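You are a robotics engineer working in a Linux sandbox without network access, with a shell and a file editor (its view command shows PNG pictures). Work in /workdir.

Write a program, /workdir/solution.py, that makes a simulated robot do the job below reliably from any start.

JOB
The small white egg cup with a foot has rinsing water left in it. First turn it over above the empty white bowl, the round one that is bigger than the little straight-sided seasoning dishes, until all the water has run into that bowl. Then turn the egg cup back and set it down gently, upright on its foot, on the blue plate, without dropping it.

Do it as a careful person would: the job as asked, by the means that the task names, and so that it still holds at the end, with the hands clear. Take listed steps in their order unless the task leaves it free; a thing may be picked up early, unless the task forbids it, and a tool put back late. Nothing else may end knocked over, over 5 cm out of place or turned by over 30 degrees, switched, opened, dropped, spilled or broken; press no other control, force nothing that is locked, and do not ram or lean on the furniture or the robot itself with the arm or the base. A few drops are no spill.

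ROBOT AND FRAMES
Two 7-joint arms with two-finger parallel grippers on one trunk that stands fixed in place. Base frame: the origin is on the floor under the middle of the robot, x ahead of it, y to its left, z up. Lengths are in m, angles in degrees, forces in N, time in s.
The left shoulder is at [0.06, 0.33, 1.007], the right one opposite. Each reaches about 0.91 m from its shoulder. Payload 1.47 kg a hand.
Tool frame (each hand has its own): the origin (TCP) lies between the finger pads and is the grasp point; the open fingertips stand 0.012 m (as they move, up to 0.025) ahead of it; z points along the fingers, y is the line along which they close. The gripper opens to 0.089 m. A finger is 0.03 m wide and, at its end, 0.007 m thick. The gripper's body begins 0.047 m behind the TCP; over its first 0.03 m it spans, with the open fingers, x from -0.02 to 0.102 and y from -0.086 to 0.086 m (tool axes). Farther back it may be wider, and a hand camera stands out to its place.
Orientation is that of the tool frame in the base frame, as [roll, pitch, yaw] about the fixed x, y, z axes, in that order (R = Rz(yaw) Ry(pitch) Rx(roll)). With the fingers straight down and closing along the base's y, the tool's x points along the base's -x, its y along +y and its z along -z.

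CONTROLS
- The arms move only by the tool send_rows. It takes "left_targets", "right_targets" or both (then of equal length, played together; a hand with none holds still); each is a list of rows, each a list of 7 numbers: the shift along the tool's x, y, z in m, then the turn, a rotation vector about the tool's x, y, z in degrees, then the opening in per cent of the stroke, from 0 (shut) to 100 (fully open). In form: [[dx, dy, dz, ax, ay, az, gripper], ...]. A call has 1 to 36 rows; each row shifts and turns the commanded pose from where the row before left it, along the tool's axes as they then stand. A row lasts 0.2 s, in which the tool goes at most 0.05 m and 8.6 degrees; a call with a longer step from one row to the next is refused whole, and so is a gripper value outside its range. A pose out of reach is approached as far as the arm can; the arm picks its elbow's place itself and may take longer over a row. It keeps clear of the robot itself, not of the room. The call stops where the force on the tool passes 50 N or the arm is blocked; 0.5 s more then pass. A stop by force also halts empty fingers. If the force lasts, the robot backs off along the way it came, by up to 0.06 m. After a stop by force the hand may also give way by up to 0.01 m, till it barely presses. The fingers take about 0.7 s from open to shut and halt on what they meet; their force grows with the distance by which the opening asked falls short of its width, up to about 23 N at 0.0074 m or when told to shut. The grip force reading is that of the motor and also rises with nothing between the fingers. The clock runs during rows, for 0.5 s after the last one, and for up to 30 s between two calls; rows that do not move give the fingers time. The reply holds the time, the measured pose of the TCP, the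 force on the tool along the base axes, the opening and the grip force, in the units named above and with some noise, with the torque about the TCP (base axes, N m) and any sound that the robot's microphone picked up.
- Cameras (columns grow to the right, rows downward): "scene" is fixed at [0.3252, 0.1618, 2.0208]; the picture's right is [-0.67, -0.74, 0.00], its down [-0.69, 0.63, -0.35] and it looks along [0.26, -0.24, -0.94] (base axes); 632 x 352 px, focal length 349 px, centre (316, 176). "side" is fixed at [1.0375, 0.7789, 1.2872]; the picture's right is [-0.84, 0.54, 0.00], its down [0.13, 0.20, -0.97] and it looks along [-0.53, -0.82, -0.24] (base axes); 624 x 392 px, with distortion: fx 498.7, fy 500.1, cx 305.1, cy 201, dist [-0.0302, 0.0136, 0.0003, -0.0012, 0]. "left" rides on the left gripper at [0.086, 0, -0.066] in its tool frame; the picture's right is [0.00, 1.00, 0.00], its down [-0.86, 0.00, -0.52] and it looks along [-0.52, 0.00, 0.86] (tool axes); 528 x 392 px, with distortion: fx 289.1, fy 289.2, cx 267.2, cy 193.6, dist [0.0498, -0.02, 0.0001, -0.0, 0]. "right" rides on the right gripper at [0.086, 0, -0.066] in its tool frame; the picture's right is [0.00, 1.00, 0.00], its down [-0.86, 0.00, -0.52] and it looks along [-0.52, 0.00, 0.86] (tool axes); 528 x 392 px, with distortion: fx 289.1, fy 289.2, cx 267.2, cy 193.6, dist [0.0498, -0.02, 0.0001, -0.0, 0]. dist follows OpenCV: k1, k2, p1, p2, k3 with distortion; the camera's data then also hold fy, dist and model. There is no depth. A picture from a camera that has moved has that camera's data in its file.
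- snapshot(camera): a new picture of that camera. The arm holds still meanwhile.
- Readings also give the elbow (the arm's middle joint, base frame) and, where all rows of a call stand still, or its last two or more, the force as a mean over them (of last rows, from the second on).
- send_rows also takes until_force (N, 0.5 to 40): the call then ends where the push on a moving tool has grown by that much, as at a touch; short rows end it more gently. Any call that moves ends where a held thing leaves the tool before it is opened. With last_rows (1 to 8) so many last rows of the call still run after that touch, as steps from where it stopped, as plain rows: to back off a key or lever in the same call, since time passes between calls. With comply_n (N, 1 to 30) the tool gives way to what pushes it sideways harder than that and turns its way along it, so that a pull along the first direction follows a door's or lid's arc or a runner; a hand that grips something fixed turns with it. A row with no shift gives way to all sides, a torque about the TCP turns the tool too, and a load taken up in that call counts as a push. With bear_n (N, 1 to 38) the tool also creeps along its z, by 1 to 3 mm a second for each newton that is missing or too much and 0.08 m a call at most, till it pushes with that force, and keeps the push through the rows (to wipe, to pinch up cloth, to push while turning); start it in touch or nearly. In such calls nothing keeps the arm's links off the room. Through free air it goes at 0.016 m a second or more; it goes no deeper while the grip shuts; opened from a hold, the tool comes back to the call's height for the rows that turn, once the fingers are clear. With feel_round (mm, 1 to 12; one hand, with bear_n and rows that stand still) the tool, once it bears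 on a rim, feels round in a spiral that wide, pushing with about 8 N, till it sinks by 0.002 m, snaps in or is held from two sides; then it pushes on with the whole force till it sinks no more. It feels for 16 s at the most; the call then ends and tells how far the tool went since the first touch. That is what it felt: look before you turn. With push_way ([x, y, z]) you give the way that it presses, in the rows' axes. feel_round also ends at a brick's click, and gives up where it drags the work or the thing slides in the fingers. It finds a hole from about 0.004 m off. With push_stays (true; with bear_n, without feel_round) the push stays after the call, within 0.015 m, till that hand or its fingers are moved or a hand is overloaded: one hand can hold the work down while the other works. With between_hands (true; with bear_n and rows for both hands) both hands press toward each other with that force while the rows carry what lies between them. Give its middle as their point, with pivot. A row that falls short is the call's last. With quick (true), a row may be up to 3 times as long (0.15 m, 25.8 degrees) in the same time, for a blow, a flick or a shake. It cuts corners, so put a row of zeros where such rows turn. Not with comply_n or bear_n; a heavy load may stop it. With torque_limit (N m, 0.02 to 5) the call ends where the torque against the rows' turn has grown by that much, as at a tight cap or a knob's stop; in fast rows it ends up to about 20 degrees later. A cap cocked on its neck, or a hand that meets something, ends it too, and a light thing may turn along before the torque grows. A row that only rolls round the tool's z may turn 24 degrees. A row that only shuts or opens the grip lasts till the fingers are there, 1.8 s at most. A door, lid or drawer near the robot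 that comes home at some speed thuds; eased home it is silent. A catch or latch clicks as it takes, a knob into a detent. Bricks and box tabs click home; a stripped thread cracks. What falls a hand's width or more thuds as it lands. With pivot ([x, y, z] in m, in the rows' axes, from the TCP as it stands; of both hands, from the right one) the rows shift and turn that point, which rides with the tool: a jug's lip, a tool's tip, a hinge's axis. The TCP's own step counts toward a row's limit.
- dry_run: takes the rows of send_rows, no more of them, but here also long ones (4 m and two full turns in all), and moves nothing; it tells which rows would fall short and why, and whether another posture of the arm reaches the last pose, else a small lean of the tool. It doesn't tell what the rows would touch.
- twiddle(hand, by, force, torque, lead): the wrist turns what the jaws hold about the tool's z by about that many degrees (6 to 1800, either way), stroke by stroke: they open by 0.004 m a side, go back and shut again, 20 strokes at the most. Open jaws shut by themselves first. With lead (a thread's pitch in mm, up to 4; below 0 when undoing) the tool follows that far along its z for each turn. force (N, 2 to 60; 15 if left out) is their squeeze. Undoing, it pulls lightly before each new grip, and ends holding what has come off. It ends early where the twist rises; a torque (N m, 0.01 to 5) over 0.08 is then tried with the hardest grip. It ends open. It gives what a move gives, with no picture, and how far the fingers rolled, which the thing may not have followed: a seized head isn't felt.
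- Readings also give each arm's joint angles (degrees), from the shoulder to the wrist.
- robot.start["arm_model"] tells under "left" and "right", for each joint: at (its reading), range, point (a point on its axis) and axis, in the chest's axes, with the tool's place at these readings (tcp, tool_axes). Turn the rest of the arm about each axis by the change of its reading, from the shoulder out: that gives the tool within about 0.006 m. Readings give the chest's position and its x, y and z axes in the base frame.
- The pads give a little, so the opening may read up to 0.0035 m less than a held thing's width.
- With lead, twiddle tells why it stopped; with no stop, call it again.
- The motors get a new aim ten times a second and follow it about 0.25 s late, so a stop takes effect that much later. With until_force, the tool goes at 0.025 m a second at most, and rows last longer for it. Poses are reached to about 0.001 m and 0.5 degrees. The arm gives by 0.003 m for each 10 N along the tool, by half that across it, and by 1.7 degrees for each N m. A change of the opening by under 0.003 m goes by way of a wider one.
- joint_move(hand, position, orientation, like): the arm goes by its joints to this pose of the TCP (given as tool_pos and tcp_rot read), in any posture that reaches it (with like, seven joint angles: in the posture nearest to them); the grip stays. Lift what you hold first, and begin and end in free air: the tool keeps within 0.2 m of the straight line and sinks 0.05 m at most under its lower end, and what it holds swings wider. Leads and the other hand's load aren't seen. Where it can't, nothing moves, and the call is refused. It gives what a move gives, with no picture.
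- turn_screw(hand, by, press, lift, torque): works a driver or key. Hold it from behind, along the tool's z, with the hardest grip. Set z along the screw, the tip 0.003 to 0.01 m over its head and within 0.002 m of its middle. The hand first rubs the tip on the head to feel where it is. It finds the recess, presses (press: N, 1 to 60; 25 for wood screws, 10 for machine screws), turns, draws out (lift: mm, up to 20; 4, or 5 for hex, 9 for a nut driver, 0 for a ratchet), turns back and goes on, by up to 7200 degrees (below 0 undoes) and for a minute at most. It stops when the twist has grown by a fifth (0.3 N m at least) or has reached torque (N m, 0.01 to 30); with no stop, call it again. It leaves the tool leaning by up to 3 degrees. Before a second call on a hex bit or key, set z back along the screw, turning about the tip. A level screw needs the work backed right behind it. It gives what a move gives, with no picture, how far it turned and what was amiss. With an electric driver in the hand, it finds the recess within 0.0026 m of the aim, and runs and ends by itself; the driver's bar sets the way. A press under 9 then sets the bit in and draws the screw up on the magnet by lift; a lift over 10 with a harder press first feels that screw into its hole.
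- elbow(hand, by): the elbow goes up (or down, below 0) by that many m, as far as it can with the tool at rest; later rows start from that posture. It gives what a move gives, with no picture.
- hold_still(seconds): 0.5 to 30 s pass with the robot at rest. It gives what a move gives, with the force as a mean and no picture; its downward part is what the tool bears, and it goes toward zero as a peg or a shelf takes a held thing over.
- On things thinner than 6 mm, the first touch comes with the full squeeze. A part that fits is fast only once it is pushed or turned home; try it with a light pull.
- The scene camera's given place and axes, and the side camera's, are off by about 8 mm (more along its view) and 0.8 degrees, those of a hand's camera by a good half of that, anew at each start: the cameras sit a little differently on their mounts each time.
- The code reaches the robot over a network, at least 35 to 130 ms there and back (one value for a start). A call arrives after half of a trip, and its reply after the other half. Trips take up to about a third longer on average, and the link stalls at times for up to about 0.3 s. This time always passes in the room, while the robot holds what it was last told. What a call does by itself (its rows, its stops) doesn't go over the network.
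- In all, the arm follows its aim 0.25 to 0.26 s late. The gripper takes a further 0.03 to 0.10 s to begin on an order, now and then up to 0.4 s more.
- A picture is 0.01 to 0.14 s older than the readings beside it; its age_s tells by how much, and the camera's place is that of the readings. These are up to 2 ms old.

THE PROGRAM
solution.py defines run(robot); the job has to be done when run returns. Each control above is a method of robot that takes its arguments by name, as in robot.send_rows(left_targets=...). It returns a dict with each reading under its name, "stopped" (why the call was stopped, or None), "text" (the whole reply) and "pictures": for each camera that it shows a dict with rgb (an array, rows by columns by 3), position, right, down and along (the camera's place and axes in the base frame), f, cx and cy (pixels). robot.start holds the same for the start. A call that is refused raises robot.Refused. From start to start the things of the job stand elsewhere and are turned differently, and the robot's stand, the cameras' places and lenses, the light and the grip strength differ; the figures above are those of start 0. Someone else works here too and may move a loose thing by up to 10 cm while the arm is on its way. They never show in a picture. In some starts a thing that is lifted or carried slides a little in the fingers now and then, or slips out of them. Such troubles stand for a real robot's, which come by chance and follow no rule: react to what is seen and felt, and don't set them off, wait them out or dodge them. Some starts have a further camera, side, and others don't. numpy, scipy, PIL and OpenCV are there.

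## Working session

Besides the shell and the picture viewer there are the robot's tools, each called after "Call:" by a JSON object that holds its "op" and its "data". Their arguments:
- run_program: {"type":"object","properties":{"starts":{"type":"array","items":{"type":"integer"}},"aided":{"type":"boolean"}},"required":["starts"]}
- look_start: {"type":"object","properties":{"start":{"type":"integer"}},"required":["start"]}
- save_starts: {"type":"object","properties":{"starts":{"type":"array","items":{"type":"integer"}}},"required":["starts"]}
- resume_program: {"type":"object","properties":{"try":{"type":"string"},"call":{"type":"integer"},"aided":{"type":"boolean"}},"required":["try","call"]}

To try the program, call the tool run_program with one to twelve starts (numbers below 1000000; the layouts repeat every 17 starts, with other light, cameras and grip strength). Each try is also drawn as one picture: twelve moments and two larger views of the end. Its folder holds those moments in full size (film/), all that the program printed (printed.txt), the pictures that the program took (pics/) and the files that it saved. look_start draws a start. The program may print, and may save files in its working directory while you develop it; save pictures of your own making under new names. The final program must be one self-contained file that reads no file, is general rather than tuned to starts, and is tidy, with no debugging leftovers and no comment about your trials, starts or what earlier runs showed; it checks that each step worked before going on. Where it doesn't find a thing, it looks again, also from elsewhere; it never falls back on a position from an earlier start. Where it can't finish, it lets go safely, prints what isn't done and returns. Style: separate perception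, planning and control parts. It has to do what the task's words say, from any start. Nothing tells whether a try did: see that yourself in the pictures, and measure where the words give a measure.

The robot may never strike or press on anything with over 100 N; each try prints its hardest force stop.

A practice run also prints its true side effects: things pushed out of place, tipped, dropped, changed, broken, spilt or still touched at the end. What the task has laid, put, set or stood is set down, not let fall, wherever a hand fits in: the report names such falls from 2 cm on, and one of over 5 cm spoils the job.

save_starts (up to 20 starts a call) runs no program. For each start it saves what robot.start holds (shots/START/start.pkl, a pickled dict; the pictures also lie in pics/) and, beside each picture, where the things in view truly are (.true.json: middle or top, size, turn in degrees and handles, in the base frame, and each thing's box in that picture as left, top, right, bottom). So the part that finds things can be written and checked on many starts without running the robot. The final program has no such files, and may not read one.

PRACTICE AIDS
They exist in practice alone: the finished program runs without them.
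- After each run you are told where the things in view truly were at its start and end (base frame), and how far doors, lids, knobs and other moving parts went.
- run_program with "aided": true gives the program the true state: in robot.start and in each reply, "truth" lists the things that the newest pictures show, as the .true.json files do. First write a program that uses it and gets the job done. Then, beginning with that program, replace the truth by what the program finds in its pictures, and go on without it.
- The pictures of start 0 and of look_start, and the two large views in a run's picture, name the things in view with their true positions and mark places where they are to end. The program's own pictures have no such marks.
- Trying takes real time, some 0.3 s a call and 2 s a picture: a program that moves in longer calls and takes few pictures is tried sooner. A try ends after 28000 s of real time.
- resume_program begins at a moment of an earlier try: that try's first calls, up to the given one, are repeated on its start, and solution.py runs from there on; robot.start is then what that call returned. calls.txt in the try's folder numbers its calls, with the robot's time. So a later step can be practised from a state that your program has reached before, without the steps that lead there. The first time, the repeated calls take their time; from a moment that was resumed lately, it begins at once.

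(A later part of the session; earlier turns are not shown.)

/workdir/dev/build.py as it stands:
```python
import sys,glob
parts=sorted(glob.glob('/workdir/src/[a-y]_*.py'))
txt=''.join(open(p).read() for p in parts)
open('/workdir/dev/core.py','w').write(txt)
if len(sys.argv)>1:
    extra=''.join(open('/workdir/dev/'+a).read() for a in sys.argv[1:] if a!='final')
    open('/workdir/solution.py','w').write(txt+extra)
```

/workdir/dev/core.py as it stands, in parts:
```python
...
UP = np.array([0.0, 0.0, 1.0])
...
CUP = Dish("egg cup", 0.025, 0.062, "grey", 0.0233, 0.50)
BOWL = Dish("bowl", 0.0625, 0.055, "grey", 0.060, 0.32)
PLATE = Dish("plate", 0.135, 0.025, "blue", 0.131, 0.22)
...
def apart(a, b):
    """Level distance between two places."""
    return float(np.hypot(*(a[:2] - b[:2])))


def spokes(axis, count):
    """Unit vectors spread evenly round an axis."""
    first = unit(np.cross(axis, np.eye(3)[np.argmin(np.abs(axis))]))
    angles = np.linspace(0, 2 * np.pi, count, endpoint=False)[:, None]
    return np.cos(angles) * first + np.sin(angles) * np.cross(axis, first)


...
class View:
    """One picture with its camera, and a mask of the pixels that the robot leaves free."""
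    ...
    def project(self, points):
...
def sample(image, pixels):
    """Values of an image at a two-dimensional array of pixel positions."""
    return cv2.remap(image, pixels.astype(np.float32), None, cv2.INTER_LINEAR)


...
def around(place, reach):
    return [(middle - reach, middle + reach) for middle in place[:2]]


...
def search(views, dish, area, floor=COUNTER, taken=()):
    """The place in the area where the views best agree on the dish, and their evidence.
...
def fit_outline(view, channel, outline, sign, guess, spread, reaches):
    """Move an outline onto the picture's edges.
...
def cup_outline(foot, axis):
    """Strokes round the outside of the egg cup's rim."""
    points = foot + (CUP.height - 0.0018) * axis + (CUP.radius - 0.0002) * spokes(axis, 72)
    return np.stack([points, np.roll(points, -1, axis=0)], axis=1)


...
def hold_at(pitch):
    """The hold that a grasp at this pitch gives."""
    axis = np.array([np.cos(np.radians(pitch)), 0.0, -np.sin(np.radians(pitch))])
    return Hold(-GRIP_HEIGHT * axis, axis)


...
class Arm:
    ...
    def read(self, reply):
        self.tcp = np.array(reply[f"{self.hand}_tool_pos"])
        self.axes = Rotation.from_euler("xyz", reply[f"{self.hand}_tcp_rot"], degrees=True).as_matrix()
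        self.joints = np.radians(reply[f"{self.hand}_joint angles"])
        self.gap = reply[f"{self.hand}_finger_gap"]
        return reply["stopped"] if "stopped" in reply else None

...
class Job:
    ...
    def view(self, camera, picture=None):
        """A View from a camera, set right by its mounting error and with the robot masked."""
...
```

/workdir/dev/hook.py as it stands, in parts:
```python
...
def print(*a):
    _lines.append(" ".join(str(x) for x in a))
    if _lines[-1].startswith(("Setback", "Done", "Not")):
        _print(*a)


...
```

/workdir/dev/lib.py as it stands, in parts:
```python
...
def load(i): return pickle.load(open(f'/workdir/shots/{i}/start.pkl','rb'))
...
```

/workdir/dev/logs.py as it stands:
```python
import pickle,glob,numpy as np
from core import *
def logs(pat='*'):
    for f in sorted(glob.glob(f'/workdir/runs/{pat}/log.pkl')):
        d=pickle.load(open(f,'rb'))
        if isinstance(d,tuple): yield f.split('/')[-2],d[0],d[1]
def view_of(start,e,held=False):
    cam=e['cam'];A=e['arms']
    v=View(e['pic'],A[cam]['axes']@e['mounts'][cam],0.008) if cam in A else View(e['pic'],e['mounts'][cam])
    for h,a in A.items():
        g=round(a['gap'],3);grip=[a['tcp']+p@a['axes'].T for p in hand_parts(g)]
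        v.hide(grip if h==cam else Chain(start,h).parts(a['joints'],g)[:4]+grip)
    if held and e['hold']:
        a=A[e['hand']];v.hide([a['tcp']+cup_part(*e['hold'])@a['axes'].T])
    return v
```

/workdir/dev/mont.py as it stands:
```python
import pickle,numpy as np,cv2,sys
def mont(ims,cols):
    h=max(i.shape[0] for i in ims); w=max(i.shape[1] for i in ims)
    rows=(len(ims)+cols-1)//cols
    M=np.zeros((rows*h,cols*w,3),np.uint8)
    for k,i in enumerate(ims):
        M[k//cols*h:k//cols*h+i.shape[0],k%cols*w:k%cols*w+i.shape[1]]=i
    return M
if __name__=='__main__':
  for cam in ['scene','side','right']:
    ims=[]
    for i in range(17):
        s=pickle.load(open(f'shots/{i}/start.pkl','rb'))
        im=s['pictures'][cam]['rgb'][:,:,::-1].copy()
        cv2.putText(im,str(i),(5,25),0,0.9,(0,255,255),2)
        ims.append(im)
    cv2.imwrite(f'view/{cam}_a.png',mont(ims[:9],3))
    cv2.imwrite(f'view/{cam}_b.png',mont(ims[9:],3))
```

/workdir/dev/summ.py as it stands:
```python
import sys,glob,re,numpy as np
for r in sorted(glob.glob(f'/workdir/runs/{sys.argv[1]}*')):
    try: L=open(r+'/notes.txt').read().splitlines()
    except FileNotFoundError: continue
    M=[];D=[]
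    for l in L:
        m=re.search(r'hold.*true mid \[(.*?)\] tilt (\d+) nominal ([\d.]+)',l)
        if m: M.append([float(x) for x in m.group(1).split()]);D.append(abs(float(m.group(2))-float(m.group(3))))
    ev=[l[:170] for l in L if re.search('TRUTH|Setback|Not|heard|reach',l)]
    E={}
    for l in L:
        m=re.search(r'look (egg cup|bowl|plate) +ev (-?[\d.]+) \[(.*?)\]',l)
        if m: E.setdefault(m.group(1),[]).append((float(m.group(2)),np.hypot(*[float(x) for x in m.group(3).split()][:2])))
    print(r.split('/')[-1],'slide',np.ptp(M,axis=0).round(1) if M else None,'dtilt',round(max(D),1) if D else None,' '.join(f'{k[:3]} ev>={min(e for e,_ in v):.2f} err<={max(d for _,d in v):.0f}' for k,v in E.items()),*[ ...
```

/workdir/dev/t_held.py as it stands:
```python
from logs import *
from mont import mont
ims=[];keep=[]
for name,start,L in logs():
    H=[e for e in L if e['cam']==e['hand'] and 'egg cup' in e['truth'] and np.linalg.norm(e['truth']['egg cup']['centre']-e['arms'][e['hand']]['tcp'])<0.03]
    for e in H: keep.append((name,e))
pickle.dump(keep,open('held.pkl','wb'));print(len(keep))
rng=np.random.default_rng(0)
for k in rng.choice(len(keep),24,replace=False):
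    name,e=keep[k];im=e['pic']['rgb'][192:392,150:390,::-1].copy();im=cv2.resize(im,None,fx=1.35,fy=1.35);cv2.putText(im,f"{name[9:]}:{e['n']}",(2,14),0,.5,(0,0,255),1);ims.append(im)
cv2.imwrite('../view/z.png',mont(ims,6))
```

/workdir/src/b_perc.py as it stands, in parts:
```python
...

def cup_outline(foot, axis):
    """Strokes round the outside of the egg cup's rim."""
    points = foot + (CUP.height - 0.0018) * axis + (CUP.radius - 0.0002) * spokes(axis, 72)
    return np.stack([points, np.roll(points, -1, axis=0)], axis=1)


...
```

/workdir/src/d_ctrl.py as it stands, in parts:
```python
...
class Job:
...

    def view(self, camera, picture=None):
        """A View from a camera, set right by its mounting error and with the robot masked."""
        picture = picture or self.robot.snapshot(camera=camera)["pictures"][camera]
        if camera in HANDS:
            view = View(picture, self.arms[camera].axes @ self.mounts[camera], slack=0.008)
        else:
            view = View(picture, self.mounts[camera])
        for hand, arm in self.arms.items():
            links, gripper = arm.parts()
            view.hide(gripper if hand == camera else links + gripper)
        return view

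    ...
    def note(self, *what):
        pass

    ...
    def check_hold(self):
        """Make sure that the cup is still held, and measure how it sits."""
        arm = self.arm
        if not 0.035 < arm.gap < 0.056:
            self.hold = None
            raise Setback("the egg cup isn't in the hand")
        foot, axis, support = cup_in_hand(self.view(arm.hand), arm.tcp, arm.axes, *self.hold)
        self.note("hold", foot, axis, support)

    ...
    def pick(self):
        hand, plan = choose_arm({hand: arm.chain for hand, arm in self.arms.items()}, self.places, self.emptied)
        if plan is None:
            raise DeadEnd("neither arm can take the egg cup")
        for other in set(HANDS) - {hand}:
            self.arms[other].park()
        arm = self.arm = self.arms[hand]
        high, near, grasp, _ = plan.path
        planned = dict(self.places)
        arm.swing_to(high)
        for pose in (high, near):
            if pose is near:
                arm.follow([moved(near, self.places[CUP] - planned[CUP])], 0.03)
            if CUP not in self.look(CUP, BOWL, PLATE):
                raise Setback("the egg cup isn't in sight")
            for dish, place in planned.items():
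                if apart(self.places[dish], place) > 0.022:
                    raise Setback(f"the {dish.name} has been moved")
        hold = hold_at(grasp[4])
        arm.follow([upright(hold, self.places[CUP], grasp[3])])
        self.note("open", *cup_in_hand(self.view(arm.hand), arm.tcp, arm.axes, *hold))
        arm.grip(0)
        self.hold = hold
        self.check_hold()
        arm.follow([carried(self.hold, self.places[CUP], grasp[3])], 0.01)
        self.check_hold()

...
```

```bash
cd /workdir/dev; python3 t_held.py; cat > t_held2.py <<'EOF'
from logs import *
import time,sys
np.set_printoptions(precision=1,suppress=True,linewidth=200)
keep=pickle.load(open('held.pkl','rb'))
def cup_in_hand(view, tcp, axes, foot, axis):
    def state(values):
        swung = Rotation.from_rotvec([0, values[3], 0]).apply(axis)
        return foot + CUP.height * (axis - swung) + values[:3], swung
    def outline(values):
        return tcp + cup_outline(*state(values)) @ axes.T
    steps=np.arange(-0.022, 0.022, 0.001)
    shifts = np.array(list(product(steps, [-0.001,0,0.001], steps)))
    middle = view.project(outline(np.zeros(4))[::2,0] + (shifts @ axes.T)[:, None])
    centre=middle.mean(axis=1,keepdims=True)
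    grey = np.log(view.channels["grey"]+10)
    def at(k): return sample(grey,centre+k*(middle-centre))
    crest=at(0.955)
    outer=crest-at(1.035);inner=crest-at(0.84)
    outer=np.where(outer>0,outer,-W*outer)
    score = np.mean((outer / (outer + K)+A*inner/(np.abs(inner)+0.08)) * sample(view.free, middle), axis=1)
    values, support = fit_outline(view, "grey", outline, 0, [*shifts[score.argmax()], 0],
                                  [0.002, 0.001, 0.002, 0.1], (3, 3, 2.5))
    return *state(values), support,score.max(),state([*shifts[score.argmax()], 0])[0]
VV=[View(e['pic'],e['arms'][e['hand']]['axes']@e['mounts'][e['cam']]) for _,e in keep[::2]]
for K,W,A in((0.3,0.3,0.5),(0.6,0.3,0.25),(0.6,0.0,0.0),(1,0.3,0.1)):
  R=[]
  for v,(name,e) in zip(VV,keep[::2]):
    a=e['arms'][e['hand']]
    foot,axis,sup,sc,f0=cup_in_hand(v,a['tcp'],a['axes'],*hold_at(30))
    t=e['truth']['egg cup'];mid=a['axes'].T@(t['centre']-a['tcp']);ax0=hold_at(30).axis
    rim=foot+.062*axis;trim=mid+.031*ax0;d=rim-trim;d0=f0+.062*ax0-trim
    R.append([d@ax0*1e3,d@[.5,0,.866]*1e3,d0@ax0*1e3,d0@[.5,0,.866]*1e3,d[1]*1e3,np.degrees(np.arctan2(-axis[2],axis[0]))-30,sup*100,sc*100,a['gap']*1e3,t['tilt']])
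  R=np.array(R)
  for m in (R[:,8]>60,(R[:,8]<60)&(R[:,9]<90),R[:,9]>90):
    print(K,W,A,m.sum(),'bad',(np.abs(R[m,0])>4).sum(),(np.abs(R[m,2])>4).sum(),'\n',np.percentile(R[m,:8],[0,50,100],axis=0))
EOF
python3 t_held2.py
```

```text
486
0.3 0.3 0.5 19 bad 2 2 
 [[-5.1  0.6 -5.3  0.1 -3.4 -7.7 72.2 54.4]
 [-0.2  2.1 -0.2  2.  -0.5 -3.5 83.3 68.8]
 [ 1.2  3.4  1.5  3.9  2.3  3.  98.6 84. ]]
0.3 0.3 0.5 206 bad 11 14 
 [[-16.9   0.3 -17.    0.4  -2.3  -9.8  51.4  50.3]
 [ -0.4   2.1  -0.7   2.1  -0.3  -2.1  81.9  86.7]
 [  1.9   8.3   2.1   7.1   2.4   4.5 100.  110.8]]
0.3 0.3 0.5 18 bad 5 6 
 [[ -4.7   1.1  -6.1   1.1  -1.6 -13.1  65.3  68.9]
 [ -2.1   3.   -2.8   2.9  -0.   -3.7  82.6  76.3]
 [  0.8   7.4   0.7   6.1   1.3   3.7  97.2  83.6]]
0.6 0.3 0.25 19 bad 3 3 
 [[-7.3  0.6 -8.2  0.1 -3.4 -8.6 72.2 30.1]
 [-0.2  2.1 -0.2  2.  -0.6 -3.7 83.3 40.2]
 [ 1.3  7.5  1.5  6.3  2.3  3.  98.6 49.6]]
0.6 0.3 0.25 206 bad 8 11 
 [[-15.    0.3 -14.8   0.4  -2.3  -9.9  51.4  32.6]
 [ -0.3   2.   -0.3   1.9  -0.3  -2.   80.6  57.4]
 [  2.    8.3   2.1   7.3   2.6   4.3 100.   78.3]]
0.6 0.3 0.25 18 bad 3 4 
 [[ -4.7   1.1  -5.6   1.1  -1.6 -11.6  65.3  40.9]
 [ -1.5   2.3  -2.    2.7   0.   -2.9  81.9  48.3]
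 [  1.5   7.4   1.5   6.1   1.3   6.2  93.1  54.1]]
0.6 0.0 0.0 19 bad 1 1 
 [[-5.1  0.6 -5.3  0.1 -2.3 -9.1 72.2 13.8]
 [-0.1  2.1  0.7  1.9 -0.5 -3.7 83.3 22.7]
 [ 1.3  3.5  1.5  3.3  2.3  3.  98.6 30.4]]
0.6 0.0 0.0 206 bad 6 6 
 [[ -4.6  -0.7  -5.7  -1.2  -2.4  -9.2  38.9  21.6]
 [  0.2   1.7   0.5   1.7  -0.3  -1.7  79.2  40.6]
 [ 11.9   8.7  12.8   9.2   2.7   4.8 100.   59.9]]
0.6 0.0 0.0 18 bad 1 1 
 [[-4.1  0.7 -4.6  1.2 -1.6 -7.3 65.3 24.6]
 [-1.1  2.3  0.2  2.8 -0.  -0.5 80.6 29.9]
 [ 0.8  3.8  1.6  4.1  1.3  6.  90.3 36.9]]
1 0.3 0.1 19 bad 3 3 
 [[-5.1  0.6 -5.3  0.7 -3.4 -8.  72.2 16. ]
 [-0.6  2.  -0.4  1.7 -0.5 -3.5 81.9 23.1]
 [ 1.3  5.1  1.5  4.   2.3  3.  98.6 28.8]]
1 0.3 0.1 206 bad 6 7 
 [[-15.   -0.7 -15.6  -0.1  -2.4  -9.8  52.8  21.6]
 [ -0.1   1.9   0.1   1.8  -0.2  -1.9  79.2  38.5]
 [  2.    8.5   2.1   8.1   2.6   3.5 100.   55.5]]
1 0.3 0.1 18 bad 1 1 
 [[ -4.1   0.7  -4.6   1.2  -1.6 -12.8  65.3  25. ]
 [ -1.4   3.   -1.5   3.1   0.   -2.7  81.9  30.6]
 [  1.5   4.7   1.5   4.9   1.3   3.7  93.1  35.4]]
```

```bash
cd /workdir/dev; python3 - <<'EOF'
s=open('t_held2.py').read()
s=s[:s.index('VV=[')]+'''
from mont import mont
K,W,A=0.6,0.0,0.08
ims=[];R={}
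for name,e in keep:
    a=e['arms'][e['hand']];v=View(e['pic'],a['axes']@e['mounts'][e['cam']])
    foot,axis,sup,sc,f0=cup_in_hand(v,a['tcp'],a['axes'],*hold_at(30))
    t=e['truth']['egg cup'];mid=a['axes'].T@(t['centre']-a['tcp']);ax0=hold_at(30).axis
    rim=foot+.062*axis;trim=mid+.031*ax0;d=rim-trim
    R.setdefault((name,e['hand']),[]).append([d@ax0*1e3,d@[.5,0,.866]*1e3,np.degrees(np.arctan2(-axis[2],axis[0]))-30])
    if abs(d@ax0)>.0035:
        k=1.5;im=cv2.resize(e['pic']['rgb'][192:392,150:390,::-1],None,fx=k,fy=k)
        for F,X,c in((foot,axis,(0,0,255)),(mid-.031*ax0,ax0,(0,255,0))):
            for u in v.project(a['tcp']+cup_outline(F,X)[:,0]@a['axes'].T): cv2.circle(im,tuple(((u-[150,192]+.5)*k).astype(int)),1,c,-1)
        cv2.putText(im,f"{name[9:]}:{e['n']} {d@ax0*1e3:.0f} s{sup:.2f}",(2,14),0,.5,(0,0,255),1);ims.append(im)
print(len(ims));cv2.imwrite('../view/z.png',mont(ims[:20],5))
print(np.percentile([np.ptp(r,axis=0) for r in R.values()],[50,80,90,100],axis=0))
'''
open('t_held3.py','w').write(s)
EOF
python3 t_held3.py
```

```text
22
[[ 2.4  2.2  7.7]
 [ 4.7  3.   9.9]
 [ 6.5  3.3 10.3]
 [28.   8.9 14.6]]
```

View /workdir/view/z.png

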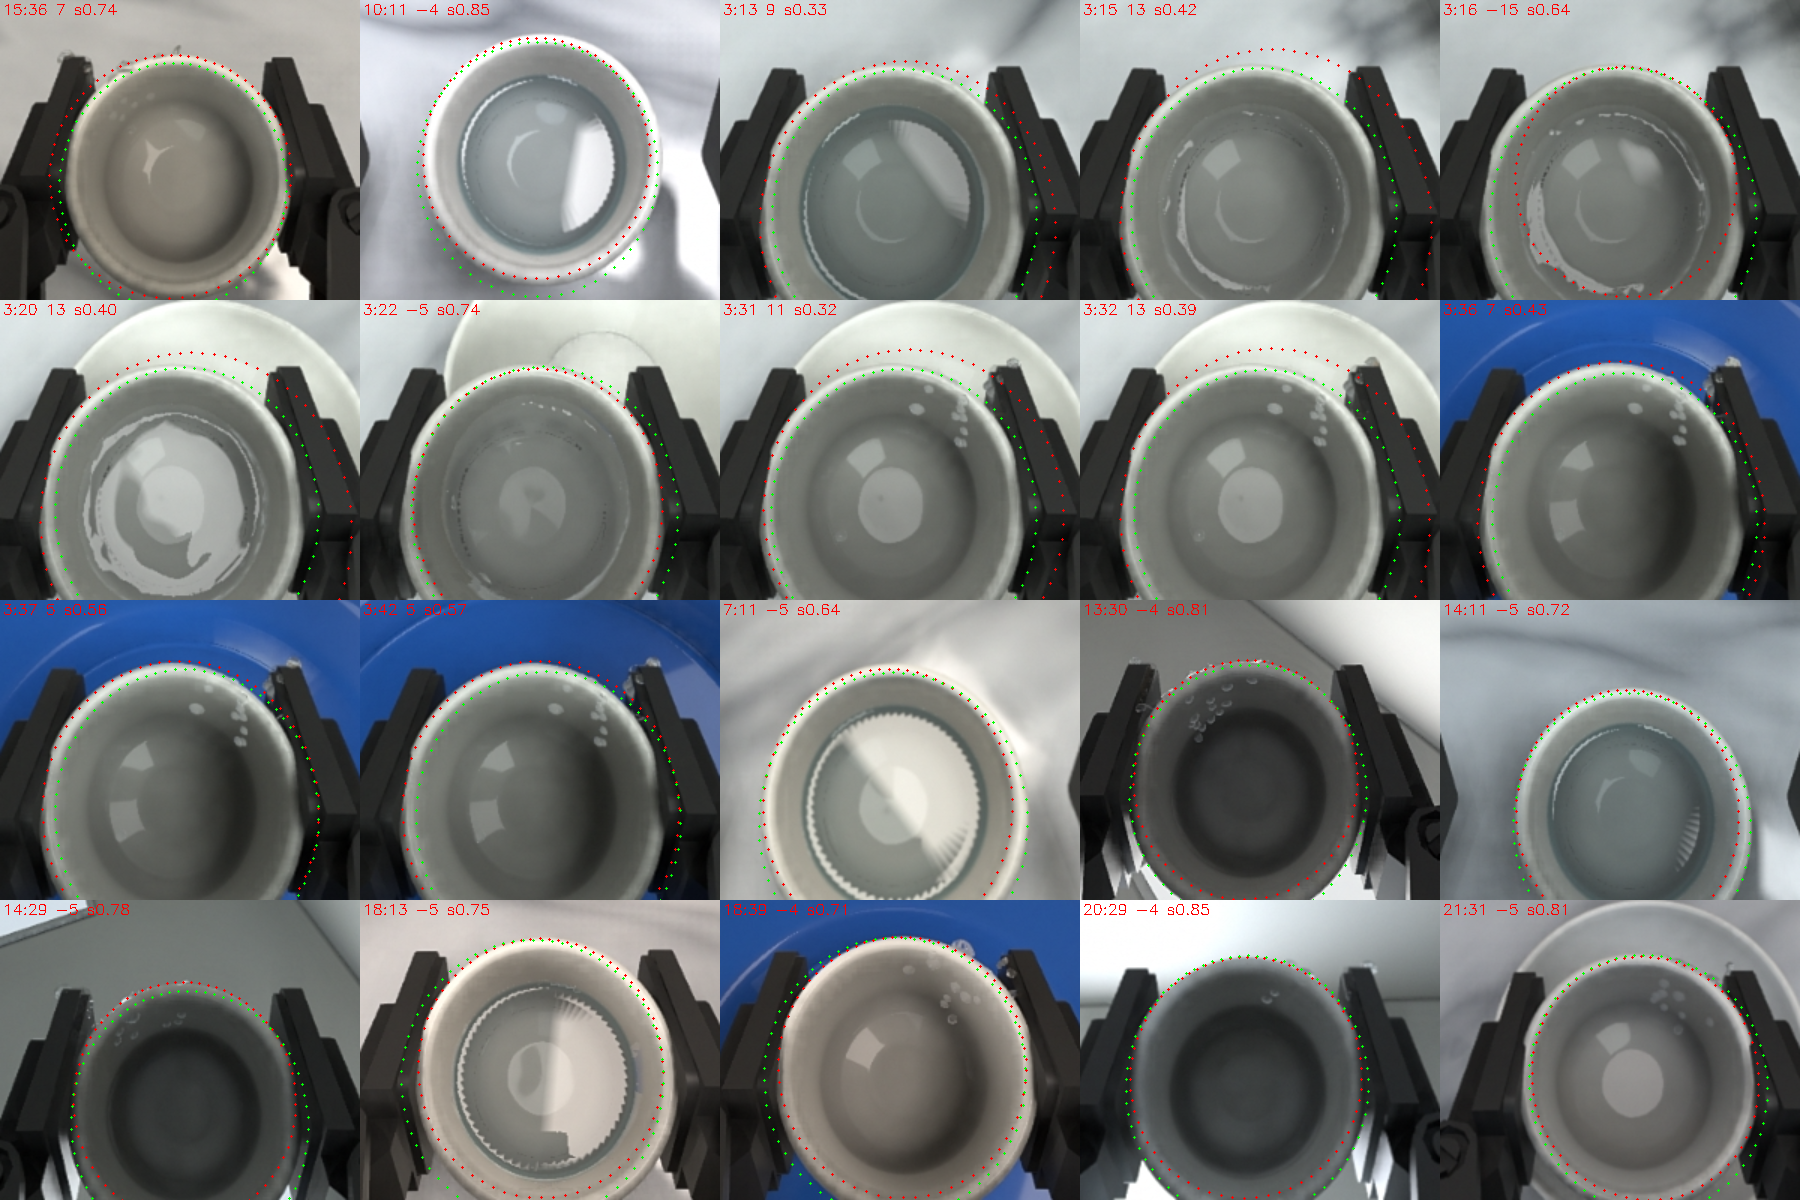

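```bash
cd /workdir; python3 - <<'EOF'
p='src/b_perc.py';s=open(p).read()
s=s[:s.index('def cup_outline')]+'''def held_shift(view, tcp, axes, foot, axis):
    """How far the egg cup between the fingers lies from this foot (tool axes), and the fit's support."""
    points = foot + (CUP.height - 0.0018) * axis + (CUP.radius - 0.0002) * spokes(axis, 72)
    strokes = np.stack([points, np.roll(points, -1, axis=0)], axis=1)
    along, across = np.arange(-0.024, 0.024, 0.0012), np.arange(-0.0048, 0.005, 0.0012)
    shifts = np.array(list(product(along, across, along)))
    rims = view.project(tcp + (points[::2] + shifts[:, None]) @ axes.T)
    middles = rims.mean(axis=1, keepdims=True)
    light = np.log(view.channels["grey"] + 10)
    wall, crest, outside = (sample(light, middles + scale * (rims - middles)) for scale in (0.84, 0.955, 1.035))
    border, ridge = np.maximum(crest - outside, 0), crest - wall
    score = (border / (border + 0.6) + 0.08 * ridge / (np.abs(ridge) + 0.08)) * sample(view.free, rims)
    return fit_outline(view, "grey", lambda shift: tcp + (strokes + shift) @ axes.T, 0,
                       shifts[score.mean(axis=1).argmax()], np.full(3, 0.002), (3, 3, 2.5))
'''
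open(p,'w').write(s)
p='src/d_ctrl.py';s=open(p).read()
s=s.replace('''        foot, axis, support = cup_in_hand(self.view(arm.hand), arm.tcp, arm.axes, *self.hold)
        self.note("hold", foot, axis, support)''','''        shift, support = held_shift(self.view(arm.hand, masked=False), arm.tcp, arm.axes, *self.hold)
        self.note("hold", self.hold.foot + shift, self.hold.axis, support)''')
s=s.replace('''        self.note("open", *cup_in_hand(self.view(arm.hand), arm.tcp, arm.axes, *hold))''','''        shift, support = held_shift(self.view(arm.hand, masked=False), arm.tcp, arm.axes, *hold)
        self.note("open", hold.foot + shift, hold.axis, support)''')
s=s.replace("def view(self, camera, picture=None):","def view(self, camera, picture=None, masked=True):").replace("""        for hand, arm in self.arms.items():
            links,""","""        for hand, arm in self.arms.items() if masked else ():
            links,""")
open(p,'w').write(s)
EOF
python3 dev/build.py hook.py; cd dev; cat > t_held4.py <<'EOF'
from logs import *
import time
np.set_printoptions(precision=1,suppress=True,linewidth=200)
keep=pickle.load(open('held.pkl','rb'));R={};A=[];t0=time.time()
for name,e in keep:
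    a=e['arms'][e['hand']];v=View(e['pic'],a['axes']@e['mounts'][e['cam']]);h=hold_at(30)
    sh,sup=held_shift(v,a['tcp'],a['axes'],*h)
    t=e['truth']['egg cup'];mid=a['axes'].T@(t['centre']-a['tcp']);d=h.foot+sh+.031*h.axis-mid
    r=[d@h.axis*1e3,d@[.5,0,.866]*1e3,d[1]*1e3,sup*100,a['gap']*1e3,t['tilt']];A.append(r)
    if a['gap']<.06 and t['tilt']<90:R.setdefault((name,e['hand']),[]).append(r[:3])
A=np.array(A);print((time.time()-t0)/len(keep))
for m in (A[:,4]>60,(A[:,4]<60)&(A[:,5]<90),A[:,5]>90): print(np.percentile(A[m,:4],[0,2,50,98,100],axis=0).T)
print(np.percentile([np.ptp(r,axis=0) for r in R.values()],[50,80,90,100],axis=0))
EOF
python3 t_held4.py
```

```text
0.11454689502716064
[[-1.6 -1.6 -0.4  1.1  1.2]
 [-0.3 -0.2  1.5  3.   3. ]
 [-2.4 -2.3 -0.2  2.3  2.5]
 [68.1 69.1 81.9 98.6 98.6]]
[[ -2.3  -2.   -0.3   1.6   2.5]
 [ -0.5  -0.1   1.6   3.3   3.7]
 [ -3.1  -2.6  -0.3   2.4   3.1]
 [ 56.9  59.7  81.9 100.  100. ]]
[[-5.1 -4.9 -1.4  1.2  1.2]
 [ 0.5  0.7  2.6  4.5  4.6]
 [-1.6 -1.6  0.   1.   1.3]
 [62.5 62.5 76.4 93.5 94.4]]
[[1.7 1.3 1.1]
 [2.5 1.5 1.4]
 [2.6 1.7 1.5]
 [3.1 2.3 1.9]]
```

Call:
{"op": "run_program", "data": {"starts": [32,49,66,83,100,117,134,151], "aided": true}}

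```text
start 32: the program ran to its end; ended at 101 s after 83 calls; force stops 0; side effects: none; picture: runs/012_start32/film.png
truly, at the start (base frame, m): egg cup middle [0.819, -0.182, 0.931], turned 162.0 degrees; dip bowl middle [0.759, -0.347, 0.927], turned -143.0 degrees; dinner plate middle [0.744, 0.337, 0.912], turned -178.0 degrees
truly, at the end (base frame, m): egg cup middle [0.739, 0.336, 0.937], turned -159.0 degrees; dip bowl middle [0.759, -0.347, 0.927], turned -143.0 degrees; dinner plate middle [0.744, 0.337, 0.912], turned -178.0 degrees; kitchen scale tare button middle [0.934, 0.31, 0.919], slid to -0.0 (shut 0.0, open 0.002)
truly, parts that move: top drawer slides from 0 (shut) to 475 (open) mm: 0 at the start, 0 to 0 on the way, 0 at the end; second drawer slides from 0 (shut) to 475 (open) mm: 0 at the start, 0 to 0 on the way, 0 at the end; kitchen scale tare button slides from 0 (shut) to 2 (open) mm: -0 at the start, -0 to -0 on the way, -0 at the end
Done: the egg cup is emptied into the bowl and stands on the plate.

start 49: the program ran to its end; ended at 116 s after 96 calls; force stops 0; side effects: none; picture: runs/012_start49/film.png
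truly, at the start (base frame, m): egg cup middle [0.819, -0.182, 0.931], turned 162.0 degrees; dip bowl middle [0.759, -0.347, 0.927], turned -143.0 degrees; dinner plate middle [0.744, 0.337, 0.912], turned -178.0 degrees
truly, at the end (base frame, m): egg cup middle [0.745, 0.34, 0.937], turned -163.0 degrees; dip bowl middle [0.759, -0.347, 0.927], turned -143.0 degrees; dinner plate middle [0.744, 0.337, 0.912], turned -178.0 degrees; kitchen scale tare button middle [0.934, 0.31, 0.919], slid to -0.0 (shut 0.0, open 0.002)
truly, parts that move: top drawer slides from 0 (shut) to 475 (open) mm: 0 at the start, 0 to 0 on the way, 0 at the end; second drawer slides from 0 (shut) to 475 (open) mm: 0 at the start, 0 to 0 on the way, 0 at the end; kitchen scale tare button slides from 0 (shut) to 2 (open) mm: -0 at the start, -0 to -0 on the way, -0 at the end
Setback: the egg cup has been moved.
Done: the egg cup is emptied into the bowl and stands on the plate.

start 66: the program ran to its end; ended at 116 s after 96 calls; force stops 0; side effects: none; picture: runs/012_start66/film.png
truly, at the start (base frame, m): egg cup middle [0.819, -0.182, 0.931], turned 162.0 degrees; dip bowl middle [0.759, -0.347, 0.927], turned -143.0 degrees; dinner plate middle [0.744, 0.337, 0.912], turned -178.0 degrees
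truly, at the end (base frame, m): egg cup middle [0.746, 0.338, 0.937], turned -155.0 degrees; dip bowl middle [0.759, -0.347, 0.927], turned -143.0 degrees; dinner plate middle [0.744, 0.337, 0.912], turned -178.0 degrees; kitchen scale tare button middle [0.934, 0.31, 0.919], slid to -0.0 (shut 0.0, open 0.002)
truly, parts that move: top drawer slides from 0 (shut) to 475 (open) mm: 0 at the start, 0 to 0 on the way, 0 at the end; second drawer slides from 0 (shut) to 475 (open) mm: 0 at the start, 0 to 0 on the way, 0 at the end; kitchen scale tare button slides from 0 (shut) to 2 (open) mm: -0 at the start, -0 to -0 on the way, -0 at the end
Setback: the egg cup has been moved.
Done: the egg cup is emptied into the bowl and stands on the plate.

start 83: the program ran to its end; ended at 99 s after 83 calls; force stops 0; side effects: none; picture: runs/012_start83/film.png
truly, at the start (base frame, m): egg cup middle [0.819, -0.182, 0.931], turned 162.0 degrees; dip bowl middle [0.759, -0.347, 0.927], turned -143.0 degrees; dinner plate middle [0.744, 0.337, 0.912], turned -178.0 degrees
truly, at the end (base frame, m): egg cup middle [0.743, 0.337, 0.937], turned -159.0 degrees; dip bowl middle [0.759, -0.347, 0.927], turned -143.0 degrees; dinner plate middle [0.744, 0.337, 0.912], turned -178.0 degrees; kitchen scale tare button middle [0.934, 0.31, 0.919], slid to -0.0 (shut 0.0, open 0.002)
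truly, parts that move: top drawer slides from 0 (shut) to 475 (open) mm: 0 at the start, 0 to 0 on the way, 0 at the end; second drawer slides from 0 (shut) to 475 (open) mm: 0 at the start, 0 to 0 on the way, 0 at the end; kitchen scale tare button slides from 0 (shut) to 2 (open) mm: -0 at the start, -0 to -0 on the way, -0 at the end
Done: the egg cup is emptied into the bowl and stands on the plate.

start 100: the program ran to its end; ended at 104 s after 83 calls; force stops 0; side effects: none; picture: runs/012_start100/film.png
truly, at the start (base frame, m): egg cup middle [0.819, -0.182, 0.931], turned 162.0 degrees; dip bowl middle [0.759, -0.347, 0.927], turned -143.0 degrees; dinner plate middle [0.744, 0.337, 0.912], turned -178.0 degrees
truly, at the end (base frame, m): egg cup middle [0.746, 0.334, 0.937], turned -160.0 degrees; dip bowl middle [0.759, -0.347, 0.927], turned -143.0 degrees; dinner plate middle [0.744, 0.337, 0.912], turned -178.0 degrees; kitchen scale tare button middle [0.934, 0.31, 0.919], slid to -0.0 (shut 0.0, open 0.002); kitchen scale middle [1.02, 0.365, 0.909], turned -90.0 degrees
truly, parts that move: top drawer slides from 0 (shut) to 475 (open) mm: 0 at the start, 0 to 0 on the way, 0 at the end; second drawer slides from 0 (shut) to 475 (open) mm: 0 at the start, 0 to 0 on the way, 0 at the end; kitchen scale tare button slides from 0 (shut) to 2 (open) mm: -0 at the start, -0 to -0 on the way, -0 at the end
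Done: the egg cup is emptied into the bowl and stands on the plate.

start 117: the program ran to its end; ended at 101 s after 83 calls; force stops 0; side effects: none; picture: runs/012_start117/film.png
truly, at the start (base frame, m): egg cup middle [0.819, -0.182, 0.931], turned 162.0 degrees; dip bowl middle [0.759, -0.347, 0.927], turned -143.0 degrees; dinner plate middle [0.744, 0.337, 0.912], turned -178.0 degrees
truly, at the end (base frame, m): egg cup middle [0.743, 0.334, 0.937], turned -161.0 degrees; dip bowl middle [0.759, -0.347, 0.927], turned -143.0 degrees; dinner plate middle [0.744, 0.337, 0.912], turned -178.0 degrees; kitchen scale tare button middle [0.934, 0.31, 0.919], slid to -0.0 (shut 0.0, open 0.002)
truly, parts that move: top drawer slides from 0 (shut) to 475 (open) mm: 0 at the start, 0 to 0 on the way, 0 at the end; second drawer slides from 0 (shut) to 475 (open) mm: 0 at the start, 0 to 0 on the way, 0 at the end; kitchen scale tare button slides from 0 (shut) to 2 (open) mm: -0 at the start, -0 to -0 on the way, -0 at the end
Done: the egg cup is emptied into the bowl and stands on the plate.

start 134: the program ran to its end; ended at 101 s after 83 calls; force stops 0; side effects: none; picture: runs/012_start134/film.png
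truly, at the start (base frame, m): egg cup middle [0.819, -0.182, 0.931], turned 162.0 degrees; dip bowl middle [0.759, -0.347, 0.927], turned -143.0 degrees; dinner plate middle [0.744, 0.337, 0.912], turned -178.0 degrees
truly, at the end (base frame, m): egg cup middle [0.741, 0.333, 0.937], turned -161.0 degrees; dip bowl middle [0.759, -0.347, 0.927], turned -143.0 degrees; dinner plate middle [0.744, 0.337, 0.912], turned -178.0 degrees; kitchen scale tare button middle [0.934, 0.31, 0.919], slid to -0.0 (shut 0.0, open 0.002)
truly, parts that move: top drawer slides from 0 (shut) to 475 (open) mm: 0 at the start, 0 to 0 on the way, 0 at the end; second drawer slides from 0 (shut) to 475 (open) mm: 0 at the start, 0 to 0 on the way, 0 at the end; kitchen scale tare button slides from 0 (shut) to 2 (open) mm: -0 at the start, -0 to -0 on the way, -0 at the end
Done: the egg cup is emptied into the bowl and stands on the plate.

start 151: the program ran to its end; ended at 105 s after 83 calls; force stops 0; side effects: none; picture: runs/012_start151/film.png
truly, at the start (base frame, m): egg cup middle [0.819, -0.182, 0.931], turned 162.0 degrees; dip bowl middle [0.759, -0.347, 0.927], turned -143.0 degrees; dinner plate middle [0.744, 0.337, 0.912], turned -178.0 degrees
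truly, at the end (base frame, m): egg cup middle [0.743, 0.336, 0.937], turned -158.0 degrees; dip bowl middle [0.759, -0.347, 0.927], turned -143.0 degrees; dinner plate middle [0.744, 0.337, 0.912], turned -178.0 degrees; kitchen scale tare button middle [0.934, 0.31, 0.919], slid to -0.0 (shut 0.0, open 0.002)
truly, parts that move: top drawer slides from 0 (shut) to 475 (open) mm: 0 at the start, 0 to 0 on the way, 0 at the end; second drawer slides from 0 (shut) to 475 (open) mm: 0 at the start, 0 to 0 on the way, 0 at the end; kitchen scale tare button slides from 0 (shut) to 2 (open) mm: -0 at the start, -0 to -0 on the way, -0 at the end
Done: the egg cup is emptied into the bowl and stands on the plate.
```

```bash
cd /workdir; python3 dev/summ.py 012
```

```text
012_start100 slide [2.8 1.6 2.2] dtilt 0.8 egg ev>=0.23 err<=5 bow ev>=0.39 err<=11 pla ev>=1.28 err<=7
012_start117 slide [2.8 1.1 3.1] dtilt 0.9 egg ev>=0.34 err<=4 bow ev>=0.27 err<=8 pla ev>=1.03 err<=8 
       TRUTH call 60 send_rows: egg cup [757. -60. 931.] -> [756. -64. 931.] tilt 0 tcp [754.4 -62.9 951.4]
012_start134 slide [1.9 1.8 1.1] dtilt 0.9 egg ev>=0.49 err<=4 bow ev>=0.93 err<=5 pla ev>=0.83 err<=7
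012_start151 slide [1.6 1.2 1.5] dtilt 0.7 egg ev>=0.55 err<=2 bow ev>=0.62 err<=6 pla ev>=1.09 err<=5
012_start32 slide [3.2 1.2 5.6] dtilt 0.9 egg ev>=0.27 err<=3 bow ev>=0.41 err<=2 pla ev>=1.20 err<=4
012_start49 slide [0.5 1.3 2. ] dtilt 1.0 egg ev>=0.43 err<=4 bow ev>=0.54 err<=4 pla ev>=1.15 err<=3 
       TRUTH call 54 send_rows: egg cup [751. -63. 931.] -> [783.   4. 931.] tilt 0 tcp [ 655.7   -7.9 1139.2] 
    Setback: the egg cup has been moved.
012_start66 slide [3.  2.2 1.1] dtilt 1.0 egg ev>=0.36 err<=10 bow ev>=0.45 err<=8 pla ev>=1.22 err<=3 
       TRUTH call 54 send_rows: egg cup [753. -61. 931.] -> [764. -78. 931.] tilt 0 tcp [ 657.5   -6.7 1138.8] 
       TRUTH call 55 snapshot: egg cup [764. -78. 931.] -> [ 782. -106.  931.] tilt 0 tcp [690.9 -25.  991.6] 
       TRUTH call 57 snapshot: egg cup [ 784. -109.  931.] -> [ 787. -114.  931.] tilt 0 tcp [690.9 -25.  991.6] 
    Setback: the egg cup has been moved.
012_start83 slide [5.7 0.9 3.2] dtilt 0.7 egg ev>=0.40 err<=6 bow ev>=0.41 err<=5 pla ev>=1.21 err<=6
```

```bash
cd /workdir/dev; cat > t_thr.py <<'EOF'
from logs import *
import sys
N={CUP:'egg cup',BOWL:'dip bowl',PLATE:'dinner plate'}
rng=np.random.default_rng(0)
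out=[]
for k,(name,start,L) in enumerate(logs()):
    if k%2!=int(sys.argv[1]): continue
    for i,e in enumerate(L):
        if e['cam']!='scene': continue
        group=[L[i-1],e]
        V=[view_of(start,x,True) for x in group];T=L[min(i+1,len(L)-1)]['truth']
        a=e['arms'][e['hand']]
        for d in (CUP,BOWL,PLATE):
            if d is CUP and e['hold']: continue
            t=np.array(T[N[d]]['centre']);floor=t[2]-d.height/2
            oth=[(o,np.array(T[N[o]]['centre'])) for o in (BOWL,PLATE) if o is not d and d is not CUP]
            area=around(t+rng.uniform(-.08,.08,3),0.13)
            pl,ev=search(V,d,area,floor,oth)
            pf,ef=search(V,d,area,floor,oth+[(d._replace(radius=0.05),t)])
            out.append((name,e['n'],d.name,bool(e['hold']),ev,apart(pl,t),ef,apart(pf,t),apart(a['tcp'],t),*pf[:2]))
pickle.dump(out,open(f'thr{sys.argv[1]}.pkl','wb'))
EOF
(OMP_NUM_THREADS=1 python3 t_thr.py 0 & OMP_NUM_THREADS=1 python3 t_thr.py 1; wait); python3 - <<'EOF'
import pickle,numpy as np
np.set_printoptions(precision=2,suppress=True,linewidth=200)
O=pickle.load(open('thr0.pkl','rb'))+pickle.load(open('thr1.pkl','rb'))
for d in('egg cup','bowl','plate'):
    X=[o for o in O if o[2]==d];A=np.array([o[4:] for o in X])
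    print(d,len(A),'true',np.percentile(A[:,0],[0,1,5,25,50]),'err',np.percentile(A[:,1]*1e3,[50,90,99,100]),'false',np.percentile(A[:,2],[50,90,99,100]))
    for o in sorted(X,key=lambda o:o[4])[:5]+sorted(X,key=lambda o:-o[6])[:5]+sorted(X,key=lambda o:-o[5])[:4]: print('  ',o[:4],np.array(o[4:])*[1,1e3,1,1,1,1,1])
EOF
cat ../runs/01*/notes.txt ../runs/009*/notes.txt | grep " touch" | sed 's/.*\[//;s/\]//' | python3 -c "
import sys,numpy as np
A=np.array([[float(x) for x in l.split()] for l in sys.stdin]);print(len(A),A.min(0),A.max(0))"
```

```text
egg cup 229 true [0.07 0.11 0.2  0.38 0.48] err [  2.01   3.71   6.36 157.01] false [0.03 0.08 0.24 0.37]
   ('009_start7', 8, 'egg cup', False) [ 0.07  3.13  0.04  0.12  0.07  0.45 -0.11]
   ('012_start66', 8, 'egg cup', False) [ 0.11  1.36  0.04  0.12  0.07  0.78 -0.29]
   ('009_start3', 8, 'egg cup', False) [ 0.11  3.4   0.03  0.1   0.07  0.49 -0.07]
   ('012_start83', 56, 'egg cup', False) [0.12 6.51 0.04 0.09 0.07 0.74 0.03]
   ('010_start13', 8, 'egg cup', False) [0.12 0.83 0.05 0.24 0.07 0.51 0.07]
   ('010_start404', 8, 'egg cup', False) [ 0.43  3.57  0.37  0.16  0.07  0.7  -0.22]
   ('011_start19', 8, 'egg cup', False) [ 0.41  1.97  0.34  0.16  0.07  0.63 -0.2 ]
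   ('012_start32', 82, 'egg cup', False) [0.68 1.55 0.24 0.01 0.11 0.73 0.33]
   ('008_start15', 4, 'egg cup', False) [  0.23 157.01   0.23   0.16   0.11   0.76  -0.33]
   ('012_start32', 78, 'egg cup', False) [0.66 2.72 0.22 0.01 0.07 0.73 0.33]
   ('008_start15', 4, 'egg cup', False) [  0.23 157.01   0.23   0.16   0.11   0.76  -0.33]
   ('012_start66', 56, 'egg cup', False) [ 0.24 11.21  0.01  0.18  0.13  0.65 -0.01]
   ('012_start83', 56, 'egg cup', False) [0.12 6.51 0.04 0.09 0.07 0.74 0.03]
   ('012_start100', 82, 'egg cup', False) [0.75 5.97 0.06 0.16 0.11 0.59 0.34]
bowl 416 true [0.11 0.15 0.29 0.47 0.54] err [ 3.3   7.76 10.82 23.36] false [0.06 0.48 0.59 0.62]
   ('011_start27', 17, 'bowl', True) [ 0.11  4.76  0.03  0.13  0.28  0.8  -0.34]
   ('010_start202', 17, 'bowl', True) [ 0.12 14.33  0.1   0.    0.18  0.76 -0.35]
   ('011_start27', 38, 'bowl', True) [ 0.13  4.48 -0.    0.23  0.52  0.87 -0.65]
   ('011_start27', 46, 'bowl', False) [ 0.14  5.16  0.01  0.26  0.49  0.95 -0.62]
   ('011_start27', 50, 'bowl', False) [ 0.15  5.32 -0.02  0.21  0.48  0.64 -0.28]
   ('010_start400008', 82, 'bowl', False) [ 0.62 10.7   0.62  0.01  0.7   0.76 -0.36]
   ('009_start9', 4, 'bowl', False) [ 0.61  5.04  0.61  0.01  0.32  0.65 -0.29]
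   ('009_start9', 8, 'bowl', False) [ 0.6   4.38  0.6   0.    0.33  0.65 -0.29]
   ('010_start400008', 78, 'bowl', False) [ 0.59 10.83  0.59  0.01  0.69  0.76 -0.36]
   ('009_start9', 50, 'bowl', False) [ 0.59  4.41  0.59  0.    0.51  0.65 -0.29]
   ('010_start202', 78, 'bowl', True) [ 0.47 23.36  0.36  0.    0.25  0.76 -0.35]
   ('010_start202', 17, 'bowl', True) [ 0.12 14.33  0.1   0.    0.18  0.76 -0.35]
   ('012_start100', 52, 'bowl', False) [ 1.09 11.    0.47  0.01  0.36  0.76 -0.36]
   ('010_start400008', 43, 'bowl', False) [ 0.57 10.91  0.52  0.01  0.27  0.76 -0.36]
plate 416 true [0.48 0.54 0.61 0.66 0.7 ] err [ 3.43  7.95 11.5  13.33] false [0.17 0.53 0.65 0.66]
   ('010_start303', 33, 'plate', True) [0.48 5.7  0.06 0.01 0.62 0.66 0.25]
   ('010_start303', 24, 'plate', True) [0.48 5.63 0.06 0.01 0.62 0.66 0.25]
   ('009_start9', 33, 'plate', True) [0.53 3.75 0.48 0.   0.56 0.71 0.26]
   ('009_start9', 24, 'plate', True) [0.53 3.69 0.51 0.   0.56 0.71 0.26]
   ('009_start7', 17, 'plate', True) [0.54 5.96 0.13 0.01 0.31 0.59 0.16]
   ('008_start15', 47, 'plate', False) [1.01 3.65 0.66 0.01 0.45 0.74 0.35]
   ('008_start15', 56, 'plate', False) [0.66 8.9  0.66 0.01 0.36 0.74 0.35]
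   ('008_start15', 4, 'plate', False) [0.66 8.93 0.66 0.01 0.54 0.74 0.35]
   ('008_start15', 65, 'plate', True) [0.66 8.99 0.65 0.01 0.4  0.74 0.35]
   ('008_start15', 17, 'plate', True) [0.66 9.05 0.65 0.01 0.52 0.74 0.35]
   ('012_start32', 43, 'plate', False) [ 0.64 13.33  0.64  0.01  0.43  0.74  0.33]
   ('012_start32', 33, 'plate', True) [ 0.61 11.54  0.61  0.01  0.69  0.74  0.33]
   ('012_start32', 17, 'plate', True) [ 0.61 11.53  0.61  0.01  0.53  0.74  0.33]
   ('012_start32', 4, 'plate', False) [ 0.61 11.51  0.61  0.01  0.54  0.74  0.33]
52 [-1.4 -1.6 -3. ] [1.8 2.3 2.8]
```

```bash
cd /workdir/dev; cat > t_coll.py <<'EOF'
# collect hand-camera views of the standing cup
from logs import *
keep=[]
for name,start,L in logs():
    for i,e in enumerate(L):
        if e['cam']==e['hand'] and not e['hold'] and i+1<len(L) and L[i+1]['cam']=='scene':
            keep.append((name,{k:v for k,v in start.items() if k!='pictures'},e,L[i+1]))
pickle.dump(keep,open('stand.pkl','wb'));print(len(keep))
EOF
python3 t_coll.py; cat > t_weak.py <<'EOF'
from logs import *
from mont import mont
keep=pickle.load(open('stand.pkl','rb'));R=[]
for name,start,e,e2 in keep:
    v=view_of(start,e);t=np.array(e['truth']['egg cup']['centre']);pl,ev=search([v],CUP,around(t,.02),t[2]-.031)
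    R.append((ev,name,e,v,t))
R.sort(key=lambda r:r[0]);print(np.percentile([r[0] for r in R],[0,5,25,50,75]))
ims=[]
for ev,name,e,v,t in R[:12]:
    u=v.project(t+[0,0,.02]).astype(int);im=np.pad(e['pic']['rgb'][:,:,::-1],((80,80),(80,80),(0,0)))[u[1]:u[1]+160,u[0]:u[0]+160]
    im=cv2.resize(im,None,fx=2,fy=2,interpolation=cv2.INTER_CUBIC)
    for q in v.project(t+[0,0,.030]+.0233*spokes(UP,16)): cv2.circle(im,tuple(((q-u+80.5)*2).astype(int)),1,(0,0,255),-1)
    cv2.putText(im,f"{name[9:]}:{e['n']} {ev:.2f}",(2,14),0,.5,(0,0,255),1);ims.append(im)
cv2.imwrite('../view/z.png',mont(ims,6))
EOF
python3 t_weak.py
```

```text
229
[0.06222975 0.15738125 0.21482146 0.27242994 0.33503056]
```

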